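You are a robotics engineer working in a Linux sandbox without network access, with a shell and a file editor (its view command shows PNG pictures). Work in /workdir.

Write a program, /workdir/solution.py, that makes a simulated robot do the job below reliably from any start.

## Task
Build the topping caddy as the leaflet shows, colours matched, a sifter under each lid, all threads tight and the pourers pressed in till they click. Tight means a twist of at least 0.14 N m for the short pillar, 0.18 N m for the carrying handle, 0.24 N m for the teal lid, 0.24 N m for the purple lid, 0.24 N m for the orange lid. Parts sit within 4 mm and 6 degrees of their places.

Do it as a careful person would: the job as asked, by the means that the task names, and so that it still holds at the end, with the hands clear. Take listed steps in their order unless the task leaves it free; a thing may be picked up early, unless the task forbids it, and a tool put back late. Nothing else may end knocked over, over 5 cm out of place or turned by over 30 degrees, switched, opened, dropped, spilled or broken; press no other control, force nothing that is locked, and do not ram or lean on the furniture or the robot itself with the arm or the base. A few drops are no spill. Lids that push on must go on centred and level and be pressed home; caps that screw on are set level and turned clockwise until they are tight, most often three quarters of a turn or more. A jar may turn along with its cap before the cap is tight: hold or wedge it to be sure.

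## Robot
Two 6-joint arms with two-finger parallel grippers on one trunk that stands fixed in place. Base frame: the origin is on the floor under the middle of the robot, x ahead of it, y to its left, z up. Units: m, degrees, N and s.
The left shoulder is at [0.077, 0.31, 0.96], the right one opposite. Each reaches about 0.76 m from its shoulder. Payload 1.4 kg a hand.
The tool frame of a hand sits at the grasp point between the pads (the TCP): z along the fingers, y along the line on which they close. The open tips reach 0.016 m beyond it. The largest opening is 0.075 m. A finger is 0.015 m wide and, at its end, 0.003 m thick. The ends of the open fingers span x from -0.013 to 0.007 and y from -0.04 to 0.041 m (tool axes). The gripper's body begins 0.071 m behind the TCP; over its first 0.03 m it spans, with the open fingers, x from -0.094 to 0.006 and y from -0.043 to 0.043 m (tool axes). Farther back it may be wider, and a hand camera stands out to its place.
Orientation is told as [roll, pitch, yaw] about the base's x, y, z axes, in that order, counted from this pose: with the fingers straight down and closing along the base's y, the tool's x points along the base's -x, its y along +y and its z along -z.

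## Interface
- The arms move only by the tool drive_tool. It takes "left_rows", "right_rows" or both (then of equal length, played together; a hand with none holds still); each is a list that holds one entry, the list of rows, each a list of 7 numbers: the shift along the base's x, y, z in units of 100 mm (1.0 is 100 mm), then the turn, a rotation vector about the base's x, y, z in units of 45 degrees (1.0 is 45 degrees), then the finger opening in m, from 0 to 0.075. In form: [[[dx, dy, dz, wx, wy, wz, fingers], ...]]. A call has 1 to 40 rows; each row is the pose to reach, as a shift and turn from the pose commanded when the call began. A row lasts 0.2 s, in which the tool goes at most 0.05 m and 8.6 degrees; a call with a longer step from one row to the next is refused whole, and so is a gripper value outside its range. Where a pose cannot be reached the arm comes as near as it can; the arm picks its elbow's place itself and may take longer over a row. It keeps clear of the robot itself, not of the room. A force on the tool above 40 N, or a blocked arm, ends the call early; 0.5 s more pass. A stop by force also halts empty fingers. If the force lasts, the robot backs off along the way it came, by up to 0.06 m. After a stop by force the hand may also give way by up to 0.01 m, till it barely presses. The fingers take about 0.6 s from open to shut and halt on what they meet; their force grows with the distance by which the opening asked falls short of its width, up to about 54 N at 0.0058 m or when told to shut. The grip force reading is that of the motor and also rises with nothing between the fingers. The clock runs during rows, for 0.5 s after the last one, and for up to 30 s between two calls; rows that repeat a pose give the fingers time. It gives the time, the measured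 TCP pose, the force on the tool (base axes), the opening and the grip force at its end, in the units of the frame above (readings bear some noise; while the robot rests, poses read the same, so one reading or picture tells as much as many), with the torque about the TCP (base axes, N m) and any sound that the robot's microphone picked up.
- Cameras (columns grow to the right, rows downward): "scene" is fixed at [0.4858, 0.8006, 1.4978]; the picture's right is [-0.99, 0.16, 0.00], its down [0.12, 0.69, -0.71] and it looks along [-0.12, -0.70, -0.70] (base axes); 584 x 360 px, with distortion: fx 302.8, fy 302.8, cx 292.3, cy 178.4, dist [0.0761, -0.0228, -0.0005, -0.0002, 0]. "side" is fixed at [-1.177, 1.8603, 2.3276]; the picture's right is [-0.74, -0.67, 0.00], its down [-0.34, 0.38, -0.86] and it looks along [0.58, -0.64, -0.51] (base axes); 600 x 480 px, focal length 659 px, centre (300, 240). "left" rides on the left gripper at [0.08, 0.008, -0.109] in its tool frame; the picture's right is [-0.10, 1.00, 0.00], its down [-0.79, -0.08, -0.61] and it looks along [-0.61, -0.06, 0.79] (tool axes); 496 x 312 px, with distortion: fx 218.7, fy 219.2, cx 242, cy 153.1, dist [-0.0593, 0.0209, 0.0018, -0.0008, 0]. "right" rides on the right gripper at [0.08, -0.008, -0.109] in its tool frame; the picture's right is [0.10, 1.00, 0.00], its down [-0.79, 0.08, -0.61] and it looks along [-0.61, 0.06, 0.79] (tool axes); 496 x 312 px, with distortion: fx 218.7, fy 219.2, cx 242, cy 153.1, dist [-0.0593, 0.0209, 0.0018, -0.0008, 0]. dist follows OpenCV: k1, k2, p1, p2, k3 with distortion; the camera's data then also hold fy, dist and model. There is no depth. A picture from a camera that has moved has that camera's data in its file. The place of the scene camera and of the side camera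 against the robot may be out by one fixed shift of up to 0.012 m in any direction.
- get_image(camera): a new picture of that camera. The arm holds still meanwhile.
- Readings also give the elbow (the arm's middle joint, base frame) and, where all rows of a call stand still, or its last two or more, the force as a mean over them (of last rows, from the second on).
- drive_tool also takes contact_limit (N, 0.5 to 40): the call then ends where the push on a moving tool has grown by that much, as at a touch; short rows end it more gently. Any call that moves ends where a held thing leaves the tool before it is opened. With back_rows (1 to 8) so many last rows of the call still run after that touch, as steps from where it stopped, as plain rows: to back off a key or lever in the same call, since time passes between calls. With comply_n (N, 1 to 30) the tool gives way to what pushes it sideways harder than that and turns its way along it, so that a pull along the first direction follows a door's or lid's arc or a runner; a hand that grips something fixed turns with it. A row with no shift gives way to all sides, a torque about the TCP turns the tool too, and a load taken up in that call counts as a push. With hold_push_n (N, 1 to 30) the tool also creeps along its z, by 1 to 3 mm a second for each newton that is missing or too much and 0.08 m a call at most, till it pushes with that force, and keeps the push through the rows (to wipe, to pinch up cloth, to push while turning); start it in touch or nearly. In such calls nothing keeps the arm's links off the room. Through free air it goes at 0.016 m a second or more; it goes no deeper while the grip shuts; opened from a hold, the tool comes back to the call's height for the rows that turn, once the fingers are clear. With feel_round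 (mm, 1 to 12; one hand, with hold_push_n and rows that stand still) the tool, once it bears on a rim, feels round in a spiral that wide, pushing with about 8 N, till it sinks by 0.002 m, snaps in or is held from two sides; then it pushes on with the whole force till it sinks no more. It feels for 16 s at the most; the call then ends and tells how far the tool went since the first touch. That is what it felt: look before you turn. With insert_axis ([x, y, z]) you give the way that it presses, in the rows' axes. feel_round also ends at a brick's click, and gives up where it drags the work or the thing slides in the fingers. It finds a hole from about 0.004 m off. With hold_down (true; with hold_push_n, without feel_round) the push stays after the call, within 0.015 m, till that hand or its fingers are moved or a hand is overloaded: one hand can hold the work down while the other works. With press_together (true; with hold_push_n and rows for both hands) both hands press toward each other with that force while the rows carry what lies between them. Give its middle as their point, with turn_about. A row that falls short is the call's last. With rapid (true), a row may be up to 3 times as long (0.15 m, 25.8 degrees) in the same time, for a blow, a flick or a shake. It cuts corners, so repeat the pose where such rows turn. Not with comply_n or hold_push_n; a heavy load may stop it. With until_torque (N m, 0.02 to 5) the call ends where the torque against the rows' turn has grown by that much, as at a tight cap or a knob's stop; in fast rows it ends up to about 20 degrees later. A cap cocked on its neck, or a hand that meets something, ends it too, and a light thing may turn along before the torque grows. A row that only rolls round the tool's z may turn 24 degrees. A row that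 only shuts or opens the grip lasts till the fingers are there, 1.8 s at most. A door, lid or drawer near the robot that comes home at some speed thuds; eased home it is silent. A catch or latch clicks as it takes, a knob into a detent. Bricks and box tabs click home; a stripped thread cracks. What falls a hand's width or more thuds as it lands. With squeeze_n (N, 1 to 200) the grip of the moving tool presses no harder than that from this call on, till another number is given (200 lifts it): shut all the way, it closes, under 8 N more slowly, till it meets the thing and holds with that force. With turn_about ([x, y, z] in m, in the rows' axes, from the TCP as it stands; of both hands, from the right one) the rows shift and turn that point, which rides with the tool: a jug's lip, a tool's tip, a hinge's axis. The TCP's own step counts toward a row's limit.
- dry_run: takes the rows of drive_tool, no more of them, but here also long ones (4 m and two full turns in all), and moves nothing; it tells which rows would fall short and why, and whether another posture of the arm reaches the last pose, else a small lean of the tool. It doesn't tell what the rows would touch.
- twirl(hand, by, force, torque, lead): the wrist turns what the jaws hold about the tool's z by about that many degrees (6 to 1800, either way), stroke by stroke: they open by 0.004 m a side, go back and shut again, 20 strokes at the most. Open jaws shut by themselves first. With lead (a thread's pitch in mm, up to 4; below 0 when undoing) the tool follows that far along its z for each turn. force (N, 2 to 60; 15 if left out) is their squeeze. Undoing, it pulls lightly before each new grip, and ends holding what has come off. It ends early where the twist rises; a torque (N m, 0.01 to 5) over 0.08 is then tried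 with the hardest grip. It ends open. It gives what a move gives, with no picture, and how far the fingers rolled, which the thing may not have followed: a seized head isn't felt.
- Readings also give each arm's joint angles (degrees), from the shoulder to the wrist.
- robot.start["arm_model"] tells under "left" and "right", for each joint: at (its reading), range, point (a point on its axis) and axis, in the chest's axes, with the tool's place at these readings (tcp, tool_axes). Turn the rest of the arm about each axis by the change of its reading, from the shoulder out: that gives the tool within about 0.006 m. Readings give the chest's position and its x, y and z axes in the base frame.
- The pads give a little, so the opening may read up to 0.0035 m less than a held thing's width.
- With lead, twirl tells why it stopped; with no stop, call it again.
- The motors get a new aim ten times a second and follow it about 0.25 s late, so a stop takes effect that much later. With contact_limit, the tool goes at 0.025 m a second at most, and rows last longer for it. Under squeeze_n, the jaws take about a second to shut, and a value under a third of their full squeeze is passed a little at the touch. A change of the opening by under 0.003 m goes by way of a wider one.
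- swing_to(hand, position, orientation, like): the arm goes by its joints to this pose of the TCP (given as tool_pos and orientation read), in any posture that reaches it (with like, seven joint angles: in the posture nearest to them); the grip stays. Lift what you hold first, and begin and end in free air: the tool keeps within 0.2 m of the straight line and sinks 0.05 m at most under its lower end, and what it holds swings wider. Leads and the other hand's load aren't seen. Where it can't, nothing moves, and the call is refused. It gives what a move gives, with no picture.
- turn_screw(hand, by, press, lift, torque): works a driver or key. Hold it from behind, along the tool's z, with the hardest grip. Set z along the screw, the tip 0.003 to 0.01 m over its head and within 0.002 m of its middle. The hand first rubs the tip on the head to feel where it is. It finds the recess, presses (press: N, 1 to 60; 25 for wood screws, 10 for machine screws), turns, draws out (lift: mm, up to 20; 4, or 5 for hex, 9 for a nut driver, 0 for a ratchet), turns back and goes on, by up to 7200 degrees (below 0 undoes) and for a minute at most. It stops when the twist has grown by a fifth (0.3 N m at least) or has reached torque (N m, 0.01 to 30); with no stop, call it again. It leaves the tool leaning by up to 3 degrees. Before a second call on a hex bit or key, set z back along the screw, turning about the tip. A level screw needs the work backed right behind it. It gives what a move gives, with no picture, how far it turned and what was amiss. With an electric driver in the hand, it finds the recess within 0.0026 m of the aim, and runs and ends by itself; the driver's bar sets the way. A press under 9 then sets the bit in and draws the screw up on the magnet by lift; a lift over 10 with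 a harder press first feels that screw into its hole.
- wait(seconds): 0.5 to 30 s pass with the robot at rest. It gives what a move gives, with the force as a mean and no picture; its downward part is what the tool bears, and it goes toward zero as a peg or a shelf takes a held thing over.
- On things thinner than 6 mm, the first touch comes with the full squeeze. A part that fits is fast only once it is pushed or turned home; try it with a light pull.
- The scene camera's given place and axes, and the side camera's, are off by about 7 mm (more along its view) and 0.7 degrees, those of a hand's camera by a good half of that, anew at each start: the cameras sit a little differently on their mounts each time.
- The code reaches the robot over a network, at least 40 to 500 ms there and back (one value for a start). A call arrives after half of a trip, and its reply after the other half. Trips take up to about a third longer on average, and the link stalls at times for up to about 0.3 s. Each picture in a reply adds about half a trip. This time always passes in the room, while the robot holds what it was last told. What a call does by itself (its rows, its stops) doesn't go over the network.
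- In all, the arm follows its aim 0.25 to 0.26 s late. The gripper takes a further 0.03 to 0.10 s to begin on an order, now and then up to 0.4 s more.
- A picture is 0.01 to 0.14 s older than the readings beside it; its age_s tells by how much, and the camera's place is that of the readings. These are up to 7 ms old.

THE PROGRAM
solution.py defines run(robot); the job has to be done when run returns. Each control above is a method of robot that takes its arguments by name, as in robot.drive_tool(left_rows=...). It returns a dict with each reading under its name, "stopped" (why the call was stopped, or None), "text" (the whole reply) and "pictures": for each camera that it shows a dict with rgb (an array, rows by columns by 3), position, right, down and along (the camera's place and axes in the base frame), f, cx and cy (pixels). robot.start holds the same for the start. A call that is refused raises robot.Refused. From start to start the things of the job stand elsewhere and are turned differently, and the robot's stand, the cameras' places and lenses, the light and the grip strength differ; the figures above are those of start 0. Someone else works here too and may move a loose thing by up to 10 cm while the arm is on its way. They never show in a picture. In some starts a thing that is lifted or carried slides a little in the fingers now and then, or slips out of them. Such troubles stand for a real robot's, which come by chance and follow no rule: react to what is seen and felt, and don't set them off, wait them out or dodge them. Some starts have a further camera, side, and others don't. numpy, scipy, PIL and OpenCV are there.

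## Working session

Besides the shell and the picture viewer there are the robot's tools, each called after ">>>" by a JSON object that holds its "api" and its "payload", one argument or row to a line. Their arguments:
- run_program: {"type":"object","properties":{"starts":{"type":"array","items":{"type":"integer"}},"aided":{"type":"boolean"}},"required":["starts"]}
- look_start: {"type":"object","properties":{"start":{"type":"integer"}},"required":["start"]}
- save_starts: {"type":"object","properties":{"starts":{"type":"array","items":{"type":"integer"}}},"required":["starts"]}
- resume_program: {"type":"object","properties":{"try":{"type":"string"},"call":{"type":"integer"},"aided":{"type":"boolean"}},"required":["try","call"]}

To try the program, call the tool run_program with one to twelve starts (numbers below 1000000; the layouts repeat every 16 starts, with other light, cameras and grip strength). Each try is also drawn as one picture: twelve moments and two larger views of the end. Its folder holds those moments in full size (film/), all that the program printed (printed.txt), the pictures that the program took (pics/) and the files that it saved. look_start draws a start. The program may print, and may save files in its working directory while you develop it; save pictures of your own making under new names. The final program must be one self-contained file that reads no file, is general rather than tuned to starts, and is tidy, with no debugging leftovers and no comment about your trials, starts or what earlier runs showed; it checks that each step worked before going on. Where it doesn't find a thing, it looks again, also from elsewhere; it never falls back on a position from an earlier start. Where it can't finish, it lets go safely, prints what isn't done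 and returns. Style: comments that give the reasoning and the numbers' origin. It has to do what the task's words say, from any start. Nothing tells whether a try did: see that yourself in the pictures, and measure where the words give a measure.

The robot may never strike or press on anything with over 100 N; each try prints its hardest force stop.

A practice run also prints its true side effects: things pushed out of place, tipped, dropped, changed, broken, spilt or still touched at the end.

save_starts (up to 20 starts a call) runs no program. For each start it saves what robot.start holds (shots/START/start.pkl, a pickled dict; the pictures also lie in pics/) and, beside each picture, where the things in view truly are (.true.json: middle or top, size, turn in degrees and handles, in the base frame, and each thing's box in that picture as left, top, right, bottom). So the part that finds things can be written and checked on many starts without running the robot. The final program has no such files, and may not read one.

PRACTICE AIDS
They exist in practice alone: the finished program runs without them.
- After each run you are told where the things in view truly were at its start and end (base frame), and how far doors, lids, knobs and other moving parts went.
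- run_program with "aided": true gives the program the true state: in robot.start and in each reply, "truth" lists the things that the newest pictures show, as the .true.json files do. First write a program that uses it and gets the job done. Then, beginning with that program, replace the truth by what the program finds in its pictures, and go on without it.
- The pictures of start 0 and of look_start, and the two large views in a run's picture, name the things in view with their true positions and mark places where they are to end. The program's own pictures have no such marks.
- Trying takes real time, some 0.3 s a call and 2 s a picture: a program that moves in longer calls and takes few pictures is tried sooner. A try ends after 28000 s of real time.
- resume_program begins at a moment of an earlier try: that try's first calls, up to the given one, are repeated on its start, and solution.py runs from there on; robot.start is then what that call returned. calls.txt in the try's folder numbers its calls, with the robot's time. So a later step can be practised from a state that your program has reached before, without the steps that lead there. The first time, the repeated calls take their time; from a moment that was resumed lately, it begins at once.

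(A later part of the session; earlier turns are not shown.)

```bash
cd /workdir; cat src/e_view.py src/f_bench.py
```

```text
# -------------------------------------------------------------------- vision

# Hue (degrees), its tolerance and the least saturation of each paint, after white balance.
PAINTS = {'yellow': (44.5, 7, 0.50), 'red': (5, 9, 0.50), 'green': (97, 25, 0.30), 'orange': (23, 7, 0.58),
          'purple': (292, 25, 0.28), 'teal': (181, 20, 0.32), 'wood': (30, 7, 0.28), 'rim': (30, 9, 0.28)}
HOLE, DULL = MATERIALS.index('hole'), MATERIALS.index('dull')
# Paint turns grey where it shines, and steel mirrors anything. Where a part is well expected, such
# pixels count this much; in a search they would let too much pass.
GLOSS = 0.6


def ramp(x, zero, one):
    return np.clip((x - zero) / (one - zero), 0, 1)


def sample(image, uv):
    """Bilinear values of an image at pixel positions of shape (m, n, 2)."""
    pieces = np.array_split(uv.astype(np.float32), uv.shape[1] // 30000 + 1, 1)     # remap's size limit
    return np.hstack([cv2.remap(image, p, None, cv2.INTER_LINEAR, borderMode=cv2.BORDER_REPLICATE) for p in pieces])


class Fit:
    """A model laid on a picture: how it had to be nudged, and how much of its outline agreed."""

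    def __init__(self, nudge=None, before=None, after=None, matched=0, shown=0, tint=0.0):
        self.nudge, self.before, self.after, self.matched, self.shown = nudge, before, after, matched, shown
        self.share = matched / max(shown, 1)
        self.tint = tint        # the share that agreed in its colour too

    def surprise(self):
        """The nudge, in standard deviations of what was expected."""
        return np.sqrt(self.nudge @ np.linalg.solve(self.before, self.nudge))


class View:
    """One picture, with the means to fit the parts' outlines to it."""

    def __init__(self, picture, camera, whites):
        self.camera = camera
        self.focal = np.array([picture['f'], picture['fy']])
        self.centre = np.array([picture['cx'], picture['cy']])
        self.lens = np.array(picture['dist'], float)
        rgb = picture['rgb'].astype(np.float32)
        self.size = np.array(rgb.shape[1::-1])
        # The bright, pale pixels are mostly the white bench. `whites` gathers them over a camera's pictures.
        value = rgb.max(2)
        pale = (rgb.min(2) > 0.7 * value) & (value > np.percentile(value, 75))
        if pale.mean() > 0.05 or not whites:
            whites.append(np.median(rgb[pale], 0))
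        self.rgb = rgb / np.median(whites, 0).astype(np.float32)
        self.soft = cv2.GaussianBlur(self.rgb, (0, 0), 1.2)
        self.hsv = cv2.split(cv2.cvtColor(cv2.GaussianBlur(self.rgb, (0, 0), 0.6), cv2.COLOR_RGB2HSV))
        # How much darker a pixel is than what lies round it, where that is so in every direction.
        grey = np.log(cv2.GaussianBlur(self.rgb.mean(2), (0, 0), 1.0) + 0.05)
        self.dip = np.min([cv2.morphologyEx(grey, cv2.MORPH_BLACKHAT, k.astype(np.uint8))
                           for k in (np.ones((1, 11)), np.ones((11, 1)), np.eye(9), np.eye(9)[::-1])], 0)
        self.maps = {}

    def likeness(self, material):
        """For each pixel, from 0 to 1, how well it could be that material."""
        if material not in self.maps:
            hue, saturation, value = self.hsv
            if material in PAINTS:
                middle, tolerance, least = PAINTS[material]
                like = ramp(np.abs(wrap(hue - middle, 360)), 1.6 * tolerance, 0.7 * tolerance)
                like *= ramp(saturation, least - 0.12, least) * ramp(value, 0.05, 0.12)
                if material == 'wood':
                    like *= ramp(saturation, 0.68, 0.56)
            elif material == 'steel':
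                like = ramp(saturation, 0.5, 0.3) * ramp(value, 0.3, 0.45)
            elif material == 'dull':
                like = np.zeros_like(hue)
            elif material == 'hole':
                like = ramp(self.dip, 0.01, 0.08) * ramp(cv2.GaussianBlur(saturation, (0, 0), 2), 0.45, 0.3)
            else:
                like = ramp(saturation, 0.4, 0.25) * ramp(value, 0.62, 0.45)
            self.maps[material] = like.astype(np.float32)
        return self.maps[material]

    def like_at(self, material, uv, gloss=0.0):
        like = np.zeros(uv.shape[:2], np.float32)
        for m in np.unique(material):
            name, at = MATERIALS[m], uv[material == m]
            shiny = ramp(sample(self.hsv[1], at), 0.5, 0.3) if name in OILS + SPICES else name in ('steel', 'dull')
            like[material == m] = np.maximum(sample(self.likeness(name), at), gloss * shiny)
        return like

    def pixels(self, P):
        """Where points in the room (..., 3) show, and which of them are in the picture."""
        C = self.camera.world()
        Q = (P - C[:3, 3]) @ C[:3, :3]
        xy = Q[..., :2] / np.maximum(Q[..., 2:], 1e-3)
        r2 = np.minimum((xy ** 2).sum(-1, keepdims=True), 4)
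        k1, k2, p1, p2, k3 = self.lens
        gain, tangential = 1 + r2 * (k1 + r2 * (k2 + r2 * k3)), np.array([p2, p1])
        uv = self.centre + self.focal * (xy * (gain + 2 * xy @ tangential[:, None]) + tangential * r2)
        return uv, (Q[..., 2] > 0.02) & (r2[..., 0] < 4) & ((uv > 3) & (uv < self.size - 4)).all(-1)

    def project(self, P):
        """As `pixels`, with the derivatives of the pixels by the points in between."""
        uv, inside = self.pixels(P)
        return uv, np.stack([self.pixels(P + 1e-5 * axis)[0] - uv for axis in (X, Y, Z)], 2) / 1e-5, inside

    def rays(self, step):
        """A grid of pixels and their directions in the room."""
        uv = np.mgrid[2:self.size[0] - 2:step, 2:self.size[1] - 2:step].reshape(2, -1).T.astype(float)
        xy = cv2.undistortPoints((uv - self.centre)[:, None] / self.focal, np.eye(3), self.lens)[:, 0]
        return uv, unit(np.c_[xy, np.ones(len(xy))]) @ self.camera.world()[:3, :3].T

    def edge_score(self, at, normal, material, gloss=0.0):
        """From 0 to 1, how well the pixels `at` (n, m, 2) could be the edge of that material (n)."""
        inner, outer = at - 2 * normal, at + 2 * normal
        contrast = np.linalg.norm(sample(self.soft, inner) - sample(self.soft, outer), axis=2)
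        score = contrast / (contrast + 0.15) * self.like_at(material, inner, gloss)
        if (material == HOLE).any():
            score[material == HOLE] = 3 * sample(self.likeness('hole'), at[material == HOLE])
        return score * ((at > 0) & (at < self.size)).all(2)

    def guesses(self, shape, foot, free, screens):
        """Rough poses, best first, at which a part could stand. `free` tells where there is room for it."""
        eye = self.camera.world()[:3, 3]
        uv, rays = self.rays(5 if shape.radius > 0.1 else 1 if shape is SIFTER else 2)
        P = eye + rays * (foot + shape.anchor - eye[2]) / np.minimum(rays[:, 2:], -0.2)
        like = self.likeness(shape.material)
        if shape.material == 'steel':       # as pale as the bench, but not as even
            like = like * (cv2.blur(np.abs(cv2.Laplacian(self.soft[..., 1], -1)), (9, 9)) > 0.004)
        near = np.linalg.norm(P - eye, axis=1) < 0.25 + 5 * shape.size       # farther off it is too small to be sure of
        keep = near & (rays[:, 2] < -0.3) & (sample(like if shape is SIFTER else cv2.blur(like, (5, 5)), uv[None])[0] > 0.4)
        keep[keep] = free(P[keep]) & ~hidden(screens, eye, P[keep])
        P = P[keep] - Z * shape.anchor
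        if not len(P):
            return []
        score, yaw = (self.probe_scores if shape.probes else self.round_scores)(shape, P)
        found = []
        while len(found) < 4 and score.max() > (0.55 if shape.probes else 0.2):
            i = np.argmax(score)
            found.append(upright(P[i], yaw[i]))
            score[np.linalg.norm(P - P[i], axis=1) < min(0.8 * shape.radius, 0.03)] = 0
        return found

    def probe_scores(self, shape, P):
        """Scores each place by the colours at the shape's probes, for the best of all turns."""
        yaws = np.arange(0, shape.symmetry, 7.5 * DEG)
        score = np.zeros((len(yaws), len(P)))
        for point, material, wanted in shape.probes:
            uv, inside = self.pixels(P + np.array([rot(Z * a) @ point for a in yaws])[:, None])
            score += inside * (1 - np.abs(wanted - sample(self.likeness(material), uv))) / len(shape.probes)
        return score.max(0), yaws[score.argmax(0)]

    def round_scores(self, shape, P):
        """Scores each place by the outline, which for a round part depends on the distance alone."""
        eye = self.camera.world()[:3, 3]
        far, yaw = np.hypot(*(P - eye)[:, :2].T), np.arctan2(*(P - eye)[:, 1::-1].T)
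        score, ring = np.zeros(len(P)), np.round(far / 0.04)
        for r in np.unique(ring):
            i = ring == r
            edges = shape.edges(np.array([-far[i].mean(), 0, eye[2] - P[0, 2]]))
            keep = np.flatnonzero(edges[3] != DULL)
            points, _, outward, material = (a[keep[::len(keep) // 36 + 1]] for a in edges)
            if not len(points):
                continue
            c, s = np.cos(yaw[i])[:, None], np.sin(yaw[i])[:, None]
            at, beyond = (self.pixels(P[i] + Q[:, None, :1] * (c * X + s * Y) + Q[:, None, 1:2] * (c * Y - s * X)
                                      + Q[:, None, 2:] * Z)[0] for Q in (points, points + 1e-3 * outward))
            score[i] = self.edge_score(at, unit(beyond - at), material).mean(0)
        return score, yaw

    def outline(self, edges, T, screens, gloss=0.0):
        """The visible edge samples of a model at pose T: pixels, normals, motion per nudge, materials."""
        P, tangent, outward, material = edges(apply(inverse(T), self.camera.world()[:3, 3]))
        P = apply(T, P)
        uv, slope, keep = self.project(P)
        keep &= (material != DULL) | (gloss > 0)
        keep[keep] = ~hidden(screens, self.camera.world()[:3, 3], P[keep])
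        along = np.einsum('nij,nj->ni', slope, tangent @ T[:3, :3].T)
        # Samples that crowd closer than 2.5 pixels would only repeat each other.
        density = np.minimum(1, np.linalg.norm(along, axis=1) * EDGE_STEP / 2.5)
        keep &= np.diff(np.floor(np.cumsum(density)), prepend=0) > 0
        P, uv, slope, along, outward = P[keep], uv[keep], slope[keep], unit(along[keep]), outward[keep]
        normal = along[:, ::-1] * [1, -1]
        normal *= np.sign(np.einsum('ni,nij,nj->n', normal, slope, outward @ T[:3, :3].T))[:, None]
        motion = np.concatenate([slope, np.cross((P - T[:3, 3])[:, None], slope)], 2)
        self.points = apply(inverse(T), P), tangent[keep]  # DEV
        return uv, normal, motion, material[keep]

    def search(self, outline, cov, gloss):
        """The likeliest nudge within `cov`, by random trials that close in on the best so far."""
        pick = slice(None, None, len(outline[0]) // 120 + 1)
        uv, normal, motion, material = (a[pick] for a in outline)
        root = np.linalg.cholesky(cov)
        random = np.random.default_rng(0)
        best = np.zeros(6)
        for count, width in ((1500, 1.3), (400, 0.6), (300, 0.35), (200, 0.2), (200, 0.1)):
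            trials = best + width * random.normal(size=(count, 6)) * (np.arange(count) > 0)[:, None]
            at = uv[:, None] + np.einsum('nij,mj->nmi', motion @ root, trials)
            score = self.edge_score(at, normal[:, None], material, gloss).mean(0)
            best = trials[np.argmax(score - 0.002 * (trials ** 2).sum(1))]
        return root @ best

    def edge_offsets(self, outline, reach, gloss=0.0):
        """For each sample, how far along its normal the picture's edge lies, and how clear that is."""
        uv, normal, _, material = outline
        s = np.arange(-reach - 2.5, reach + 2.6, 0.5)
        at = uv[:, None] + s[:, None] * normal[:, None]
        along = normal[:, None, ::-1] * [1, -1]
        colours = sum(sample(self.rgb, at + k * along) for k in (-0.8, 0, 0.8)) / 3
        step = np.linalg.norm(colours[:, 4:] - colours[:, :-4], axis=2)[:, 2:-2]
        like, dots = self.like_at(material, at[:, 1:-9], gloss), material == HOLE
        if dots.any():      # for these it is the darkest place that counts
            dark = -cv2.GaussianBlur(colours[dots].mean(2), (0, 0), 2, sigmaY=0.01)[:, 4:-4]
            step[dots], like[dots] = 0.3 + dark - dark.min(1, keepdims=True), sample(self.likeness('hole'), at[dots, 5:-5])
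        before, here, after = step[:, :-2], step[:, 1:-1], step[:, 2:]
        s = s[5:-5]
        clear = (here >= before) & (here > after) & (here > 0.035)
        clear = clear * here / (here + 0.12) * like
        i, k = np.arange(len(uv)), np.argmax(clear * np.exp(-0.5 * (1.3 * s / reach) ** 2), 1)
        peak = 0.5 * (before - after)[i, k] / np.minimum((before - 2 * here + after)[i, k], -1e-6)
        return s[k] + 0.5 * np.clip(peak, -1, 1), clear[i, k]

    def bias(self, T, size):
        """Shading and rounded corners bias any one view. An outline is off by a quarter pixel, and the model
        by 0.3 mm; the distance, which follows from the size in the picture, suffers most (6 mm for a lid)."""
        ray = T[:3, 3] - self.camera.world()[:3, 3]
        across = 0.001 * length(ray)
        scale = (0.3 * MM + across) / size * (1 + (40 * MM / size) ** 2)
        cov = np.diag(np.square([across] * 3 + [scale / 2] * 3))
        cov[:3, :3] += np.outer(ray, ray) * scale ** 2
        return cov

    def fit(self, edges, size, T, cov, screens, gloss=0.0):
        """Lays a model on the picture. T is where it is expected, `cov` how far that may be off."""
        cov = cov + self.bias(T, size)
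        outline = self.outline(edges, T, screens, gloss)
        if len(outline[0]) < 10:
            return Fit()
        across = np.einsum('ni,nij->nj', outline[1], outline[2])
        wide = np.sqrt(((across @ cov) * across).sum(1).mean()) > 1.2       # pixels
        starts = [self.search(outline, cov, gloss)] if wide else []
        if gloss or not wide:
            starts.append(np.zeros(6))
        fits = [self.refine(edges, T, cov, screens, gloss, start) for start in starts]
        return max(fits, key=lambda fit: fit.share - min(0.015 * fit.surprise() ** 2, 0.12) if fit.shown else -1)

    def refine(self, edges, T, cov, screens, gloss, start):
        """Draws the model, nudged by `start`, to the nearest edges in the picture."""
        d = np.r_[start, 0]     # the nudge, and a swelling of the whole outline in pixels
        prior = np.linalg.inv(np.pad(cov, (0, 1)) + np.diag([0] * 6 + [0.15 ** 2]))
        for reach in (4, 2.5, 2):
            uv, normal, motion, material = outline = self.outline(edges, nudged(T, d), screens, gloss)
            if len(uv) < 10:
                return Fit()
            offset, clear = self.edge_offsets(outline, reach, gloss)
            dots = (material == HOLE) & ((material == HOLE).sum() >= 16)
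            # A sifter's dots are sure, while its outline comes and goes. An edge is good to 0.3 pixels.
            trust = np.where(dots == dots.any(), clear, 0.3 * clear) / 0.3 ** 2
            A = np.c_[np.einsum('ni,nij->nj', normal, motion), np.ones(len(uv))]
            target = offset + A[:, :6] @ d[:6]
            for scale in (reach / 2, reach / 3, reach / 4, reach / 4):
                weight = trust / (1 + ((target - A @ d) / scale) ** 2) ** 2
                information = prior + (A.T * weight) @ A
                d = np.linalg.solve(information, (A.T * weight) @ target)
        matched = (np.abs(target - A @ d) < 1) & (clear > 0.12)
        tinted = matched & (dots | (self.like_at(material, (uv - 4 * normal)[:, None])[:, 0] > 0.3))
        if dots.any() and (not gloss or matched[dots].mean() > matched.mean()):
            matched, tinted = matched[dots], tinted[dots]
        return Fit(d[:6], cov, np.linalg.inv(information)[:6, :6], int(matched.sum()), len(matched), tinted.mean())


def hidden(screens, eye, P):
    """Which points lie behind one of the screens: (solid, inverse pose, centre, size, margin)."""
    out = np.zeros(len(P), bool)
    ray = P - eye
    for solid, back, centre, size, margin in screens:
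        t = np.clip(ray @ (centre - eye) / (ray ** 2).sum(1), 0, 1)
        near = ~out & (((eye + t[:, None] * ray - centre) ** 2).sum(1) < (size + margin) ** 2)
        if near.any():
            out[near] = solid.hides(apply(back, eye), apply(back, P[near]), margin)
    return out



# --------------------------------------------------------------------- bench

RACK_FLOOR = TABLE + 6 * MM
RACK = Shape('rack', 140, 20, None, 0, [box((-136, 136), (-21, 21), (0, 20))], 180)
LEAFLET = Hull([(x, y, z) for y in (40, 600) for x, z in ((735, 740), (1000, 740), (885, 1040), (1000, 1040))], 100)
LOOSE = spread(25, 0.3, 0.2, 12)    # a part at rest whose place is not known yet


class Bench:
    """What is known of the parts and the arms, kept up to date by looking."""

    def __init__(self, robot):
        self.robot, self.belief = robot, Belief()
        self.arms = self.left, self.right = [Arm(self.belief, side, robot.start) for side in ('left', 'right')]

        def parts(kind, colours, shape, foot=TABLE):
            return {c: Part(self.belief, f'{c} {kind}', shape(c), foot) for c in colours}

        self.base, self.plate = Part(self.belief, 'base', BASE), Part(self.belief, 'plate', PLATE)
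        self.pillar, self.handle = Part(self.belief, 'pillar', PILLAR), Part(self.belief, 'handle', HANDLE, RACK_FLOOR)
        self.cruets, self.pourers = parts('cruet', OILS, cruet_shape), parts('pourer', OILS, pourer_shape, RACK_FLOOR)
        self.shakers, self.lids = parts('shaker', SPICES, shaker_shape), parts('lid', SPICES, lid_shape)
        self.sifters = [Part(self.belief, f'sifter {i}', SIFTER) for i in (1, 2, 3)]
        self.rack = Part(self.belief, 'rack', RACK)
        self.trial = Frame(self.belief, None, pose(), np.zeros(6))
        # Large and clear things come first: once found, they cannot be mistaken for the others.
        self.parts = [self.base, self.plate, *self.cruets.values(), *self.shakers.values(), self.handle,
                      *self.lids.values(), *self.pourers.values(), *self.sifters, self.pillar]

    def other(self, arm):
        return self.right if arm is self.left else self.left

    def things(self):
        return [p for p in self.parts + [self.rack] if p.bottom().known]

    def family(self, part):
        """A part and all that is built on it."""
        return [part] + [p for child in self.parts if child.parent is part for p in self.family(child)]

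    def missing(self):
        return [p for p in self.parts if not p.known]

    def covariance(self, frame, other):
        J = frame.relative_jacobian(other)
        return J @ self.belief.cov @ J.T

    def screens(self, arm):
        """All that may hide something from this arm's camera, by its owner."""
        def screen(solid, T, margin):
            return solid, inverse(T), apply(T, solid.centre), solid.size, margin

        screens = {p: [screen(p.shape, p.world(), 0.7 * MM)] for p in self.things()}
        for hand in self.arms:
            margin = (1.5 if hand is arm else 4) * MM
            screens[hand] = [screen(s, hand.world() @ T, margin) for s, T in hand_solids(hand.side, hand.width)
                             if hand is not arm or s is not CAMERA_HULL]
        return screens

    def snap(self, arm):
        picture = self.robot.get_image(camera=arm.side)['pictures'][arm.side]
        arm.note_picture(picture)
        view = View(picture, arm.camera, arm.whites)
        view.screens = self.screens(arm)
        return view

    def lay_on(self, view, part, gloss):
        """Fits a part's outline to the picture, without believing it yet."""
        screens = [s for owner, group in view.screens.items() if owner is not part for s in group]
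        return view.fit(part.shape.edges, part.shape.size, part.world(), self.covariance(part, view.camera), screens, gloss)

    def believe(self, view, frame, fit):
        self.belief.correct(frame.relative_jacobian(view.camera), fit.before, fit.nudge, fit.after)
        view.screens = self.screens(view.camera.parent)

    def measure_mount(self, arm, view):
        """The fingers are a known shape at a known place, so they tell how the camera sits."""
        edges = finger_edges(arm.width)
        fit = view.fit(lambda eye: edges, 0.1, arm.world(), self.covariance(arm, arm.camera), [])
        if fit.share > 0.6:
            self.believe(view, arm, fit)

    def measure(self, view, part):
        """True if the part is where it was expected, False if it is not, None if the picture cannot tell."""
        # Until a second sighting has confirmed it, a part has to show its true colours.
        gloss, enough = (GLOSS, 0.66) if part.sightings > 1 else (0.0, part.shape.sure - 0.15)

        def agrees():
            return fit.share > enough and fit.tint > 0.15 and fit.surprise() < 5

        fit = self.lay_on(view, part, gloss)
        if agrees() and length(fit.nudge[3:5]) > 1.5 * DEG:
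            # The filter is linear: after a large step it must start again from where it has got to.
            self.believe(view, part, Fit(fit.nudge, fit.before, fit.before))
            fit = self.lay_on(view, part, gloss)
        self.note('measure', view, part, fit)  # DEV
        if fit.shown < 15:
            return None
        if agrees():
            self.believe(view, part, fit)
            return True
        return None if enough - 0.1 < fit.share < enough and fit.surprise() < 5 else False

    def free_for(self, part):
        """A test of which places on the bench have room for this part."""
        others = [(p.shape, inverse(p.world())) for p in self.things()
                  if p is not part and p.parent is None and (p is not self.rack or part.foot == TABLE)]

        def free(P):
            ok = (P[:, 0] > 0.27) & (P[:, 0] < 0.81) & (np.abs(P[:, 1]) < 0.65) & (LEAFLET.distance(P) > 20 * MM)
            for shape, back in others:
                ok &= shape.footprint(apply(back, P)) > min(part.shape.radius, 0.08) - 8 * MM
            return ok
        return free

    def find(self, view, part):
        """Searches the whole picture for a part that stands somewhere on the bench."""
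        shape, best = part.shape, None
        screens = [s for owner, group in view.screens.items() if owner is not part for s in group]
        turns = (-20 * DEG, 0, 20 * DEG) if shape is PILLAR else (0,)
        for guess in view.guesses(shape, part.foot, self.free_for(part), screens):
            # The guess is a place in the picture, so it is the camera's height and tilt that are in doubt.
            self.trial.put(None, guess, LOOSE)
            cov = self.covariance(self.trial, view.camera)
            ray = unit(guess[:3, 3] + Z * shape.anchor - view.camera.world()[:3, 3])
            H = np.c_[np.eye(3) - np.outer(ray, ray), np.zeros((3, 3))]
            cov -= cov @ H.T @ np.linalg.solve(H @ cov @ H.T + (0.002 + shape.radius / 25) ** 2 * np.eye(3), H @ cov)
            for turn in turns:
                T = turned(guess, guess[:3, 3], Z * turn)
                fit = view.fit(shape.edges, shape.size, T, cov, screens)
                whole = len(view.outline(shape.edges, T, [])[0])
                self.note('guess', view, part, fit, T)  # DEV
                if (fit.share > shape.sure and fit.matched > max(20, 0 if shape is SIFTER else 0.4 * whole)
                        and (not best or fit.share > best[0].share)):
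                    best = fit, T
        if best:
            part.put(None, best[1], LOOSE)
            part.sightings, part.misses = 1, 0
            self.believe_found(view, part, best[0])
        return bool(best)

    def place_rack(self):
        """The rack is fixed, and runs under the four parts that stand in it."""
        racked = [self.handle, *self.pourers.values()]
        if not self.rack.known and all(p.known and p.sightings > 1 for p in racked):
            P = np.array([p.world()[:3, 3] for p in racked])
            run = np.linalg.svd(P - P.mean(0))[2][0]
            self.rack.put(None, upright(np.r_[P.mean(0)[:2], TABLE], np.arctan2(run[1], run[0])), np.zeros(6))
            self.rack.known = True

    def believe_found(self, view, part, fit):
        """The fit began from a narrower guess than the filter's: only what the picture added counts."""
        added = np.linalg.inv(fit.after) - np.linalg.inv(fit.before)
        before = self.covariance(part, view.camera) + view.bias(part.world(), part.shape.size)
        after = np.linalg.inv(np.linalg.inv(before) + added)
        part.known = True
        self.believe(view, part, Fit(after @ np.linalg.solve(fit.after, fit.nudge), before, after))

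    def lookalikes(self, part):
        """The larger parts of which a piece could be taken for this one."""
        larger = [self.base] + [jars[c] for jars, tops in ((self.cruets, self.pourers), (self.shakers, self.lids))
                                for c in tops if tops[c] is part]
        return [p for p in larger if p is not part]

    def look(self, arm, chief=()):
        """Takes a picture and brings all in it up to date. Gives what `measure` told of each part.
        The `chief` parts come last, when the others have told where the camera is."""
        view = self.snap(arm)
        if not arm.held and np.trace(self.covariance(arm, arm.camera)[:3, :3]) > (0.3 * MM) ** 2:
            self.measure_mount(arm, view)
        seen = {}
        for part in sorted((p for p in self.parts if p.bottom().known), key=lambda p: p in chief):
            if part in chief or view.pixels(part.middle())[1] and length(part.middle() - view.camera.world()[:3, 3]) < 0.5:
                seen[part] = self.measure(view, part)
        for part, verdict in seen.items():
            verdict = any(seen.get(p) for p in self.family(part)) or verdict
            if verdict is not None:
                part.sightings, part.misses = part.sightings + verdict, 0 if verdict else part.misses + 1
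            if part.parent is None and part.misses > min(part.sightings - 1, 2):
                part.known = False      # it was moved, or something else was taken for it
        for part in self.missing():
            if all(p.known for p in self.lookalikes(part)) and self.find(view, part):
                seen[part] = True
        self.place_rack()
        self.note('look', view, seen)  # DEV
        return seen

    def note(self, *what):  # DEV
        pass  # DEV
```

```bash
cd /workdir; cat src/g_motion.py
```

```text
# -------------------------------------------------------------------- motion

MARGIN = 18 * MM            # kept on free moves: the arm trails its rows and cuts their corners
ROW = 0.2                   # seconds that a row lasts
FAR = 40 * MM               # clearances beyond this are not worked out
SWEEP = np.array([0.5, 0.45, 0.4, 0.25, 0.2, 0.14])     # m that the hand moves per radian of each joint
LINKS = [(1, 2, 0.040), (2, 3, 0.038), (3, 4, 0.042)]   # from joint, to joint, half thickness
SHELF = box((-150, 150), (-500, 500), (700, 915), 100)     # the arms stand on it


class Trouble(Exception):
    """A step did not go as it should."""


class NoWay(Trouble):
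    """An arm cannot get there."""


def ease(n):
    """n fractions up to 1 that start and end gently."""
    t = np.arange(1, n + 1) / n
    return (t + t * t * (3 - 2 * t)) / 2


def between(A, B, fractions):
    d = difference(B, A)
    return np.array([nudged(A, d * t) for t in fractions])


class Mover(Bench):
    """Moves the arms by their true poses, round all that is known to be in the way."""

    snaps = 0       # how many the microphone has picked up

    def call(self, control, **arguments):
        try:
            reply = getattr(self.robot, control)(**arguments)
        except self.robot.Refused as refusal:
            raise Trouble(f'the robot refused a move: {refusal}') from None
        for arm in self.arms:
            arm.read(reply)
        self.snaps += any(line.startswith('heard') and 'snap' in line for line in reply['text'].split('\n'))
        return reply

    def clearance(self, arm, q, width=None, ignore=(), support=None):
        """For postures q (n, 6), the least distance of arm, hand and load from all else.
        The fingertips may come close to `support`, on which the part that they are to hold stands."""
        T, joints = arm.chain(np.asarray(q))
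        groups = [apply(place, solid.skin) for solid, place in hand_solids(arm.side, arm.aim if width is None else width)]
        tips = (0, len(FINGER_HULLS)) if support else ()
        things = [p for p in self.things() if p not in ignore]
        groups += [apply(inverse(arm.world()) @ p.world(), p.shape.skin) for p in things if p.carrier() is arm]
        things = [p for p in things if p.carrier() is not arm]
        obstacles = [(p.shape, p.world()) for p in things]
        other = self.other(arm)
        if other not in ignore:
            obstacles += [(solid, other.world() @ place) for solid, place in hand_solids(other.side, other.width)]
        obstacles += [(SHELF, pose())] + [(LEAFLET, pose())] * (LEAFLET not in ignore)
        # As long as a part is not found, it may stand anywhere.
        floor = max([TABLE] + [p.world()[2, 3] + p.shape.height if p.parent else p.foot + p.shape.height
                               for p in self.parts if not p.bottom().known])
        least = np.full(len(T), FAR)
        centres = np.array([apply(place, solid.centre) for solid, place in obstacles])
        sizes = np.array([solid.size for solid, _ in obstacles])
        for k, P in enumerate(groups):
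            if k not in tips:
                least = np.minimum(least, (T[:, 2, :3] @ P.T).min(1) + T[:, 2, 3] - floor)
            middle = P.mean(0)
            reach = np.linalg.norm(P - middle, axis=1).max()
            near = np.linalg.norm((T[:, :3, :3] @ middle + T[:, :3, 3])[:, None] - centres, axis=2) - sizes - reach < FAR
            if k in tips and support in things:
                near[:, things.index(support)] = False
            for j in np.flatnonzero(near.any(0)):
                solid, place = obstacles[j]
                i = np.flatnonzero(near[:, j])
                M = inverse(place) @ T[i]
                i, M = (a[solid.distance(M[:, :3, :3] @ middle + M[:, :3, 3]) - reach < least[i]] for a in (i, M))
                if len(i):
                    Q = P @ M[:, :3, :3].transpose(0, 2, 1) + M[:, None, :3, 3]
                    least[i] = np.minimum(least[i], solid.distance(Q.reshape(-1, 3)).reshape(len(i), -1).min(1))
        balls, radii = link_balls(joints)
        for solid, place in obstacles[:-2]:
            gap = solid.distance(apply(inverse(place), balls.reshape(-1, 3))).reshape(len(T), -1) - radii
            least = np.minimum(least, gap.min(1))
        if other not in ignore:
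            theirs = link_balls(other.chain(other.posture())[1])[0]
            mine = np.concatenate([balls, (T @ [-0.044, 0, -0.09, 1])[:, None, :3]], 1)
            least = np.minimum(least, np.linalg.norm(mine[:, :, None] - theirs, axis=3).min((1, 2)) - 0.11)
        return least

    def route(self, arm, goal, ignore, margin):
        """Postures to pass on the way to `goal`: the shortest safe way over some raised and drawn-back ones."""
        ends = np.array([arm.posture(), goal])
        spare = np.minimum(self.clearance(arm, ends, ignore=ignore), margin)
        slack = np.clip(spare / 4, 1.5 * MM, 4 * MM)
        stops = np.array([shifted(T, up * Z - back * unit((T[:3, 3] - arm.shoulder) * [1, 1, 0]))
                          for T in arm.chain(np.vstack([ends, ends.mean(0)]))[0]
                          for up in (0, 0.03, 0.06, 0.1, 0.15, 0.21, 0.28) for back in (0, 0.04, 0.09, 0.16) if up or back])
        q = arm.solve(stops)
        q = np.vstack([ends, q[arm.room(q) > 2 * DEG]])
        cost = np.linalg.norm((q[:, None] - q) * SWEEP, axis=2)
        cost = cost + 0.02 * (cost > 0)
        checked = set()
        for _ in range(250):
            distance, before = dijkstra(cost, indices=1, return_predecessors=True)
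            if np.isinf(distance[0]):
                break
            way = [0]
            while way[-1] != 1:
                way.append(before[way[-1]])
            for a, b in zip(way, way[1:]):
                if (a, b) not in checked:
                    n = int(cost[a, b] / 0.012) + 2
                    along = q[a] + np.linspace(0, 1, n)[:, None] * (q[b] - q[a])
                    # Near its ends a way may be as tight as they are.
                    gone = np.linalg.norm((along[:, None] - ends) * SWEEP, axis=2)
                    need = np.minimum(margin, (spare - slack + 0.06 * gone).min(1))
                    tight = self.clearance(arm, along, ignore=ignore) < need
                    if tight.any():
                        cost[a, b] = cost[b, a] = 0
                        for node, bad in ((a, tight[0]), (b, tight[-1])):
                            if bad:
                                cost[node], cost[:, node] = 0, 0
                        break
                    checked.add((a, b))
            else:
                return list(q[way])
        return []

    def drive(self, arm, postures, widths=None, wrench=None, **options):
        """Sends true postures as rows. Without a `wrench` to exert the hand is in free air, and its sag is learned."""
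        reply = self.send(arm, arm.commands(np.asarray(postures), np.zeros(6) if wrench is None else wrench), widths, **options)
        if wrench is None and not reply['stopped']:
            # A move ends half a millimetre off at random, so only part of a small miss is put down to sag.
            miss = arm.strain()
            arm.sag = arm.sag + miss - 0.5 * np.clip(miss, -0.25 * DEG, 0.25 * DEG)
        return reply

    def glide(self, arm, T, speed=0.06, **options):
        """A straight move to the tool pose T, at about `speed` (m/s)."""
        d = difference(T, arm.world())
        n = int(max(length(d[:3]), 0.12 * length(d[3:])) / (speed * ROW)) + 1
        return self.drive(arm, arm.solve(between(arm.world(), T, np.r_[ease(n), 1])), **options)

    def settle(self, arm, T, tolerance=1.2 * MM):
        """Brings the tool to T in free air. Friction leaves each move a little short, so it takes a few."""
        for _ in range(3):
            d = difference(T, arm.world())
            self.note('settle', arm, d)  # DEV
            if length(d[:3]) < tolerance and length(d[3:]) < tolerance / 0.1:
                break
            self.glide(arm, T)

    def send(self, arm, commands, widths=None, **options):
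        """Sends commanded poses as rows; a step too long for one row is split."""
        rows, last = [], arm.command
        for T, width in zip(commands, np.broadcast_to(arm.aim if widths is None else widths, len(commands))):
            d = difference(T, last)
            n = int(max(length(d[:3]) / 0.048, length(d[3:]) / (8.4 * DEG))) + 1
            rows += [(S, width) for S in between(last, T, np.arange(1, n + 1) / n)]
            last = T
        while rows:
            steps = np.array([difference(T, arm.command) for T, _ in rows[:40]])
            # Far round, the rotation vectors of two rows may differ by more than a row may turn.
            n = 1 + int(np.cumprod(np.linalg.norm(np.diff(steps[:, 3:], axis=0), axis=1) < 8.55 * DEG).sum())
            (poses, widths), rows = zip(*rows[:n]), rows[n:]
            numbers = np.c_[steps[:n] / np.repeat([0.1, 45 * DEG], 3), widths]
            reply = self.call('drive_tool', **{arm.side + '_rows': [numbers.round(6).tolist()]}, **options)
            arm.command, arm.aim = poses[-1], widths[-1]
            self.note('drive', arm, reply)  # DEV
            if reply['stopped']:
                arm.command, arm.sense = arm.reading, np.zeros(6)
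                break
            if 'approached as far as the arm can' in reply['text']:      # the robot kept clear of itself
                arm.command = arm.commands(arm.posture()[None], np.zeros(6))[0]
                raise NoWay(f'the {arm.side} arm fell short of its aim')
            arm.note_way(poses)
        self.check_grips()
        return reply

    def check_grips(self):
        """Fingers that have closed in have lost their part, which is then sought below them."""
        for arm in self.arms:
            part = arm.held
            if part and arm.width < arm.pinch - 6 * MM:
                arm.held, arm.load, part.seat, part.known = None, 0.0, None, False
                part.put(None, upright(np.r_[part.middle()[:2], TABLE], yaw_of(part.world())), LOOSE)
                raise Trouble(f'the {part.name} slipped out of the fingers')

    def travel(self, arm, T, width=None, ignore=(), shoo=True):
        """A free move to the tool pose T. With `shoo`, an idle other arm that bars the way is parked."""
        goal = arm.solve(T)
        if arm.room(goal) < 0:
            raise NoWay(f'out of the {arm.side} arm\'s reach')
        if width is not None:
            arm.aim = width
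        way = self.route(arm, goal, ignore, MARGIN)
        if not way and shoo and not self.other(arm).held:
            self.park(self.other(arm), shoo=False)
            way = self.route(arm, goal, ignore, MARGIN)
        pace = 1 if way else 0.5        # a narrow way is taken slowly
        way = way or self.route(arm, goal, ignore, MARGIN / 2)
        if not way:
            raise NoWay(f'no safe way for the {arm.side} arm')
        postures = []
        for a, b in zip(way, way[1:]):
            d = difference(*arm.chain(np.array([a, b]))[0])
            n = int(max(length(d[:3]) / 0.028, length(d[3:]) / (6 * DEG)) / pace) + 2
            postures += list(a + ease(n)[:, None] * (b - a))
        reply = self.drive(arm, postures + postures[-1:])
        if reply['stopped']:
            raise Trouble(f'the {arm.side} arm was stopped on its way: {reply["stopped"]}')

    def vantage(self, arm, point, far=0.28, heading=0.0, elevation=55 * DEG, ignore=(), radius=0.0):
        """A safe pose with a clear view of a point and of `radius` to each side of it, as near as may be to the
        wishes. Headings count from the arm's own."""
        options, costs = [], []
        for d, turn, lean, angle in product((0.16, 0.2, 0.24, 0.28, 0.33, 0.39), np.arange(-90, 91, 15) * DEG,
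                                            np.arange(-10, 61, 10) * DEG, (13 * DEG, 20 * DEG)):
            # The camera sees past the fingers from 2 to 30 degrees ahead of the tool's z.
            T = hand_pose(point, arm.bearing(point) + turn, lean)
            options.append(shifted(T, -T[:3, :3] @ (arm.mount[:3, 3] + d * np.array([-np.sin(angle), 0, np.cos(angle)]))))
            costs.append(((d - far) / 0.05) ** 2 + (wrap(turn - heading, np.pi) / 0.35) ** 2 + ((np.pi / 2 - lean - angle - elevation) / 0.2) ** 2
                         + (angle < 15 * DEG))
        options = np.array(options)[np.argsort(costs)]
        q = arm.solve(options)
        options, q = (a[arm.room(q) > 4 * DEG] for a in (options, q))
        screens = [s for owner, group in self.screens(arm).items() if owner is not arm and owner not in ignore for s in group]
        for i in range(0, len(q), 20):
            for T, gap in zip(options[i:i + 20], self.clearance(arm, q[i:i + 20])):
                points = point + np.outer([-radius, 0, radius], T[:3, 1])
                if gap > MARGIN + 5 * MM and not hidden(screens, (T @ arm.mount)[:3, 3], points).any():
                    return T
        raise NoWay(f'the {arm.side} camera cannot get a view')

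    def look_at(self, arm, point, *wishes, **more):
        self.travel(arm, self.vantage(arm, np.asarray(point), *wishes, **more))
        return self.look(arm)

    def park(self, arm, shoo=True):
        """Draws a hand back to its own side, above the bench's edge."""
        T = hand_pose([0.29, 0.40 * arm.sign, 0.97], 0.3 * arm.sign, 10 * DEG)
        if length(T[:3, 3] - arm.world()[:3, 3]) > 0.02:
            self.travel(arm, T, shoo=shoo)


def link_balls(joints):
    """An arm's links as rows of balls: their centres (..., n, 3) and radii."""
    t = np.linspace(0, 1, 6)[:, None]
    return (np.concatenate([joints[..., a, None, :] * (1 - t) + joints[..., b, None, :] * t for a, b, _ in LINKS], -2),
            np.repeat([radius for _, _, radius in LINKS], len(t)))
```

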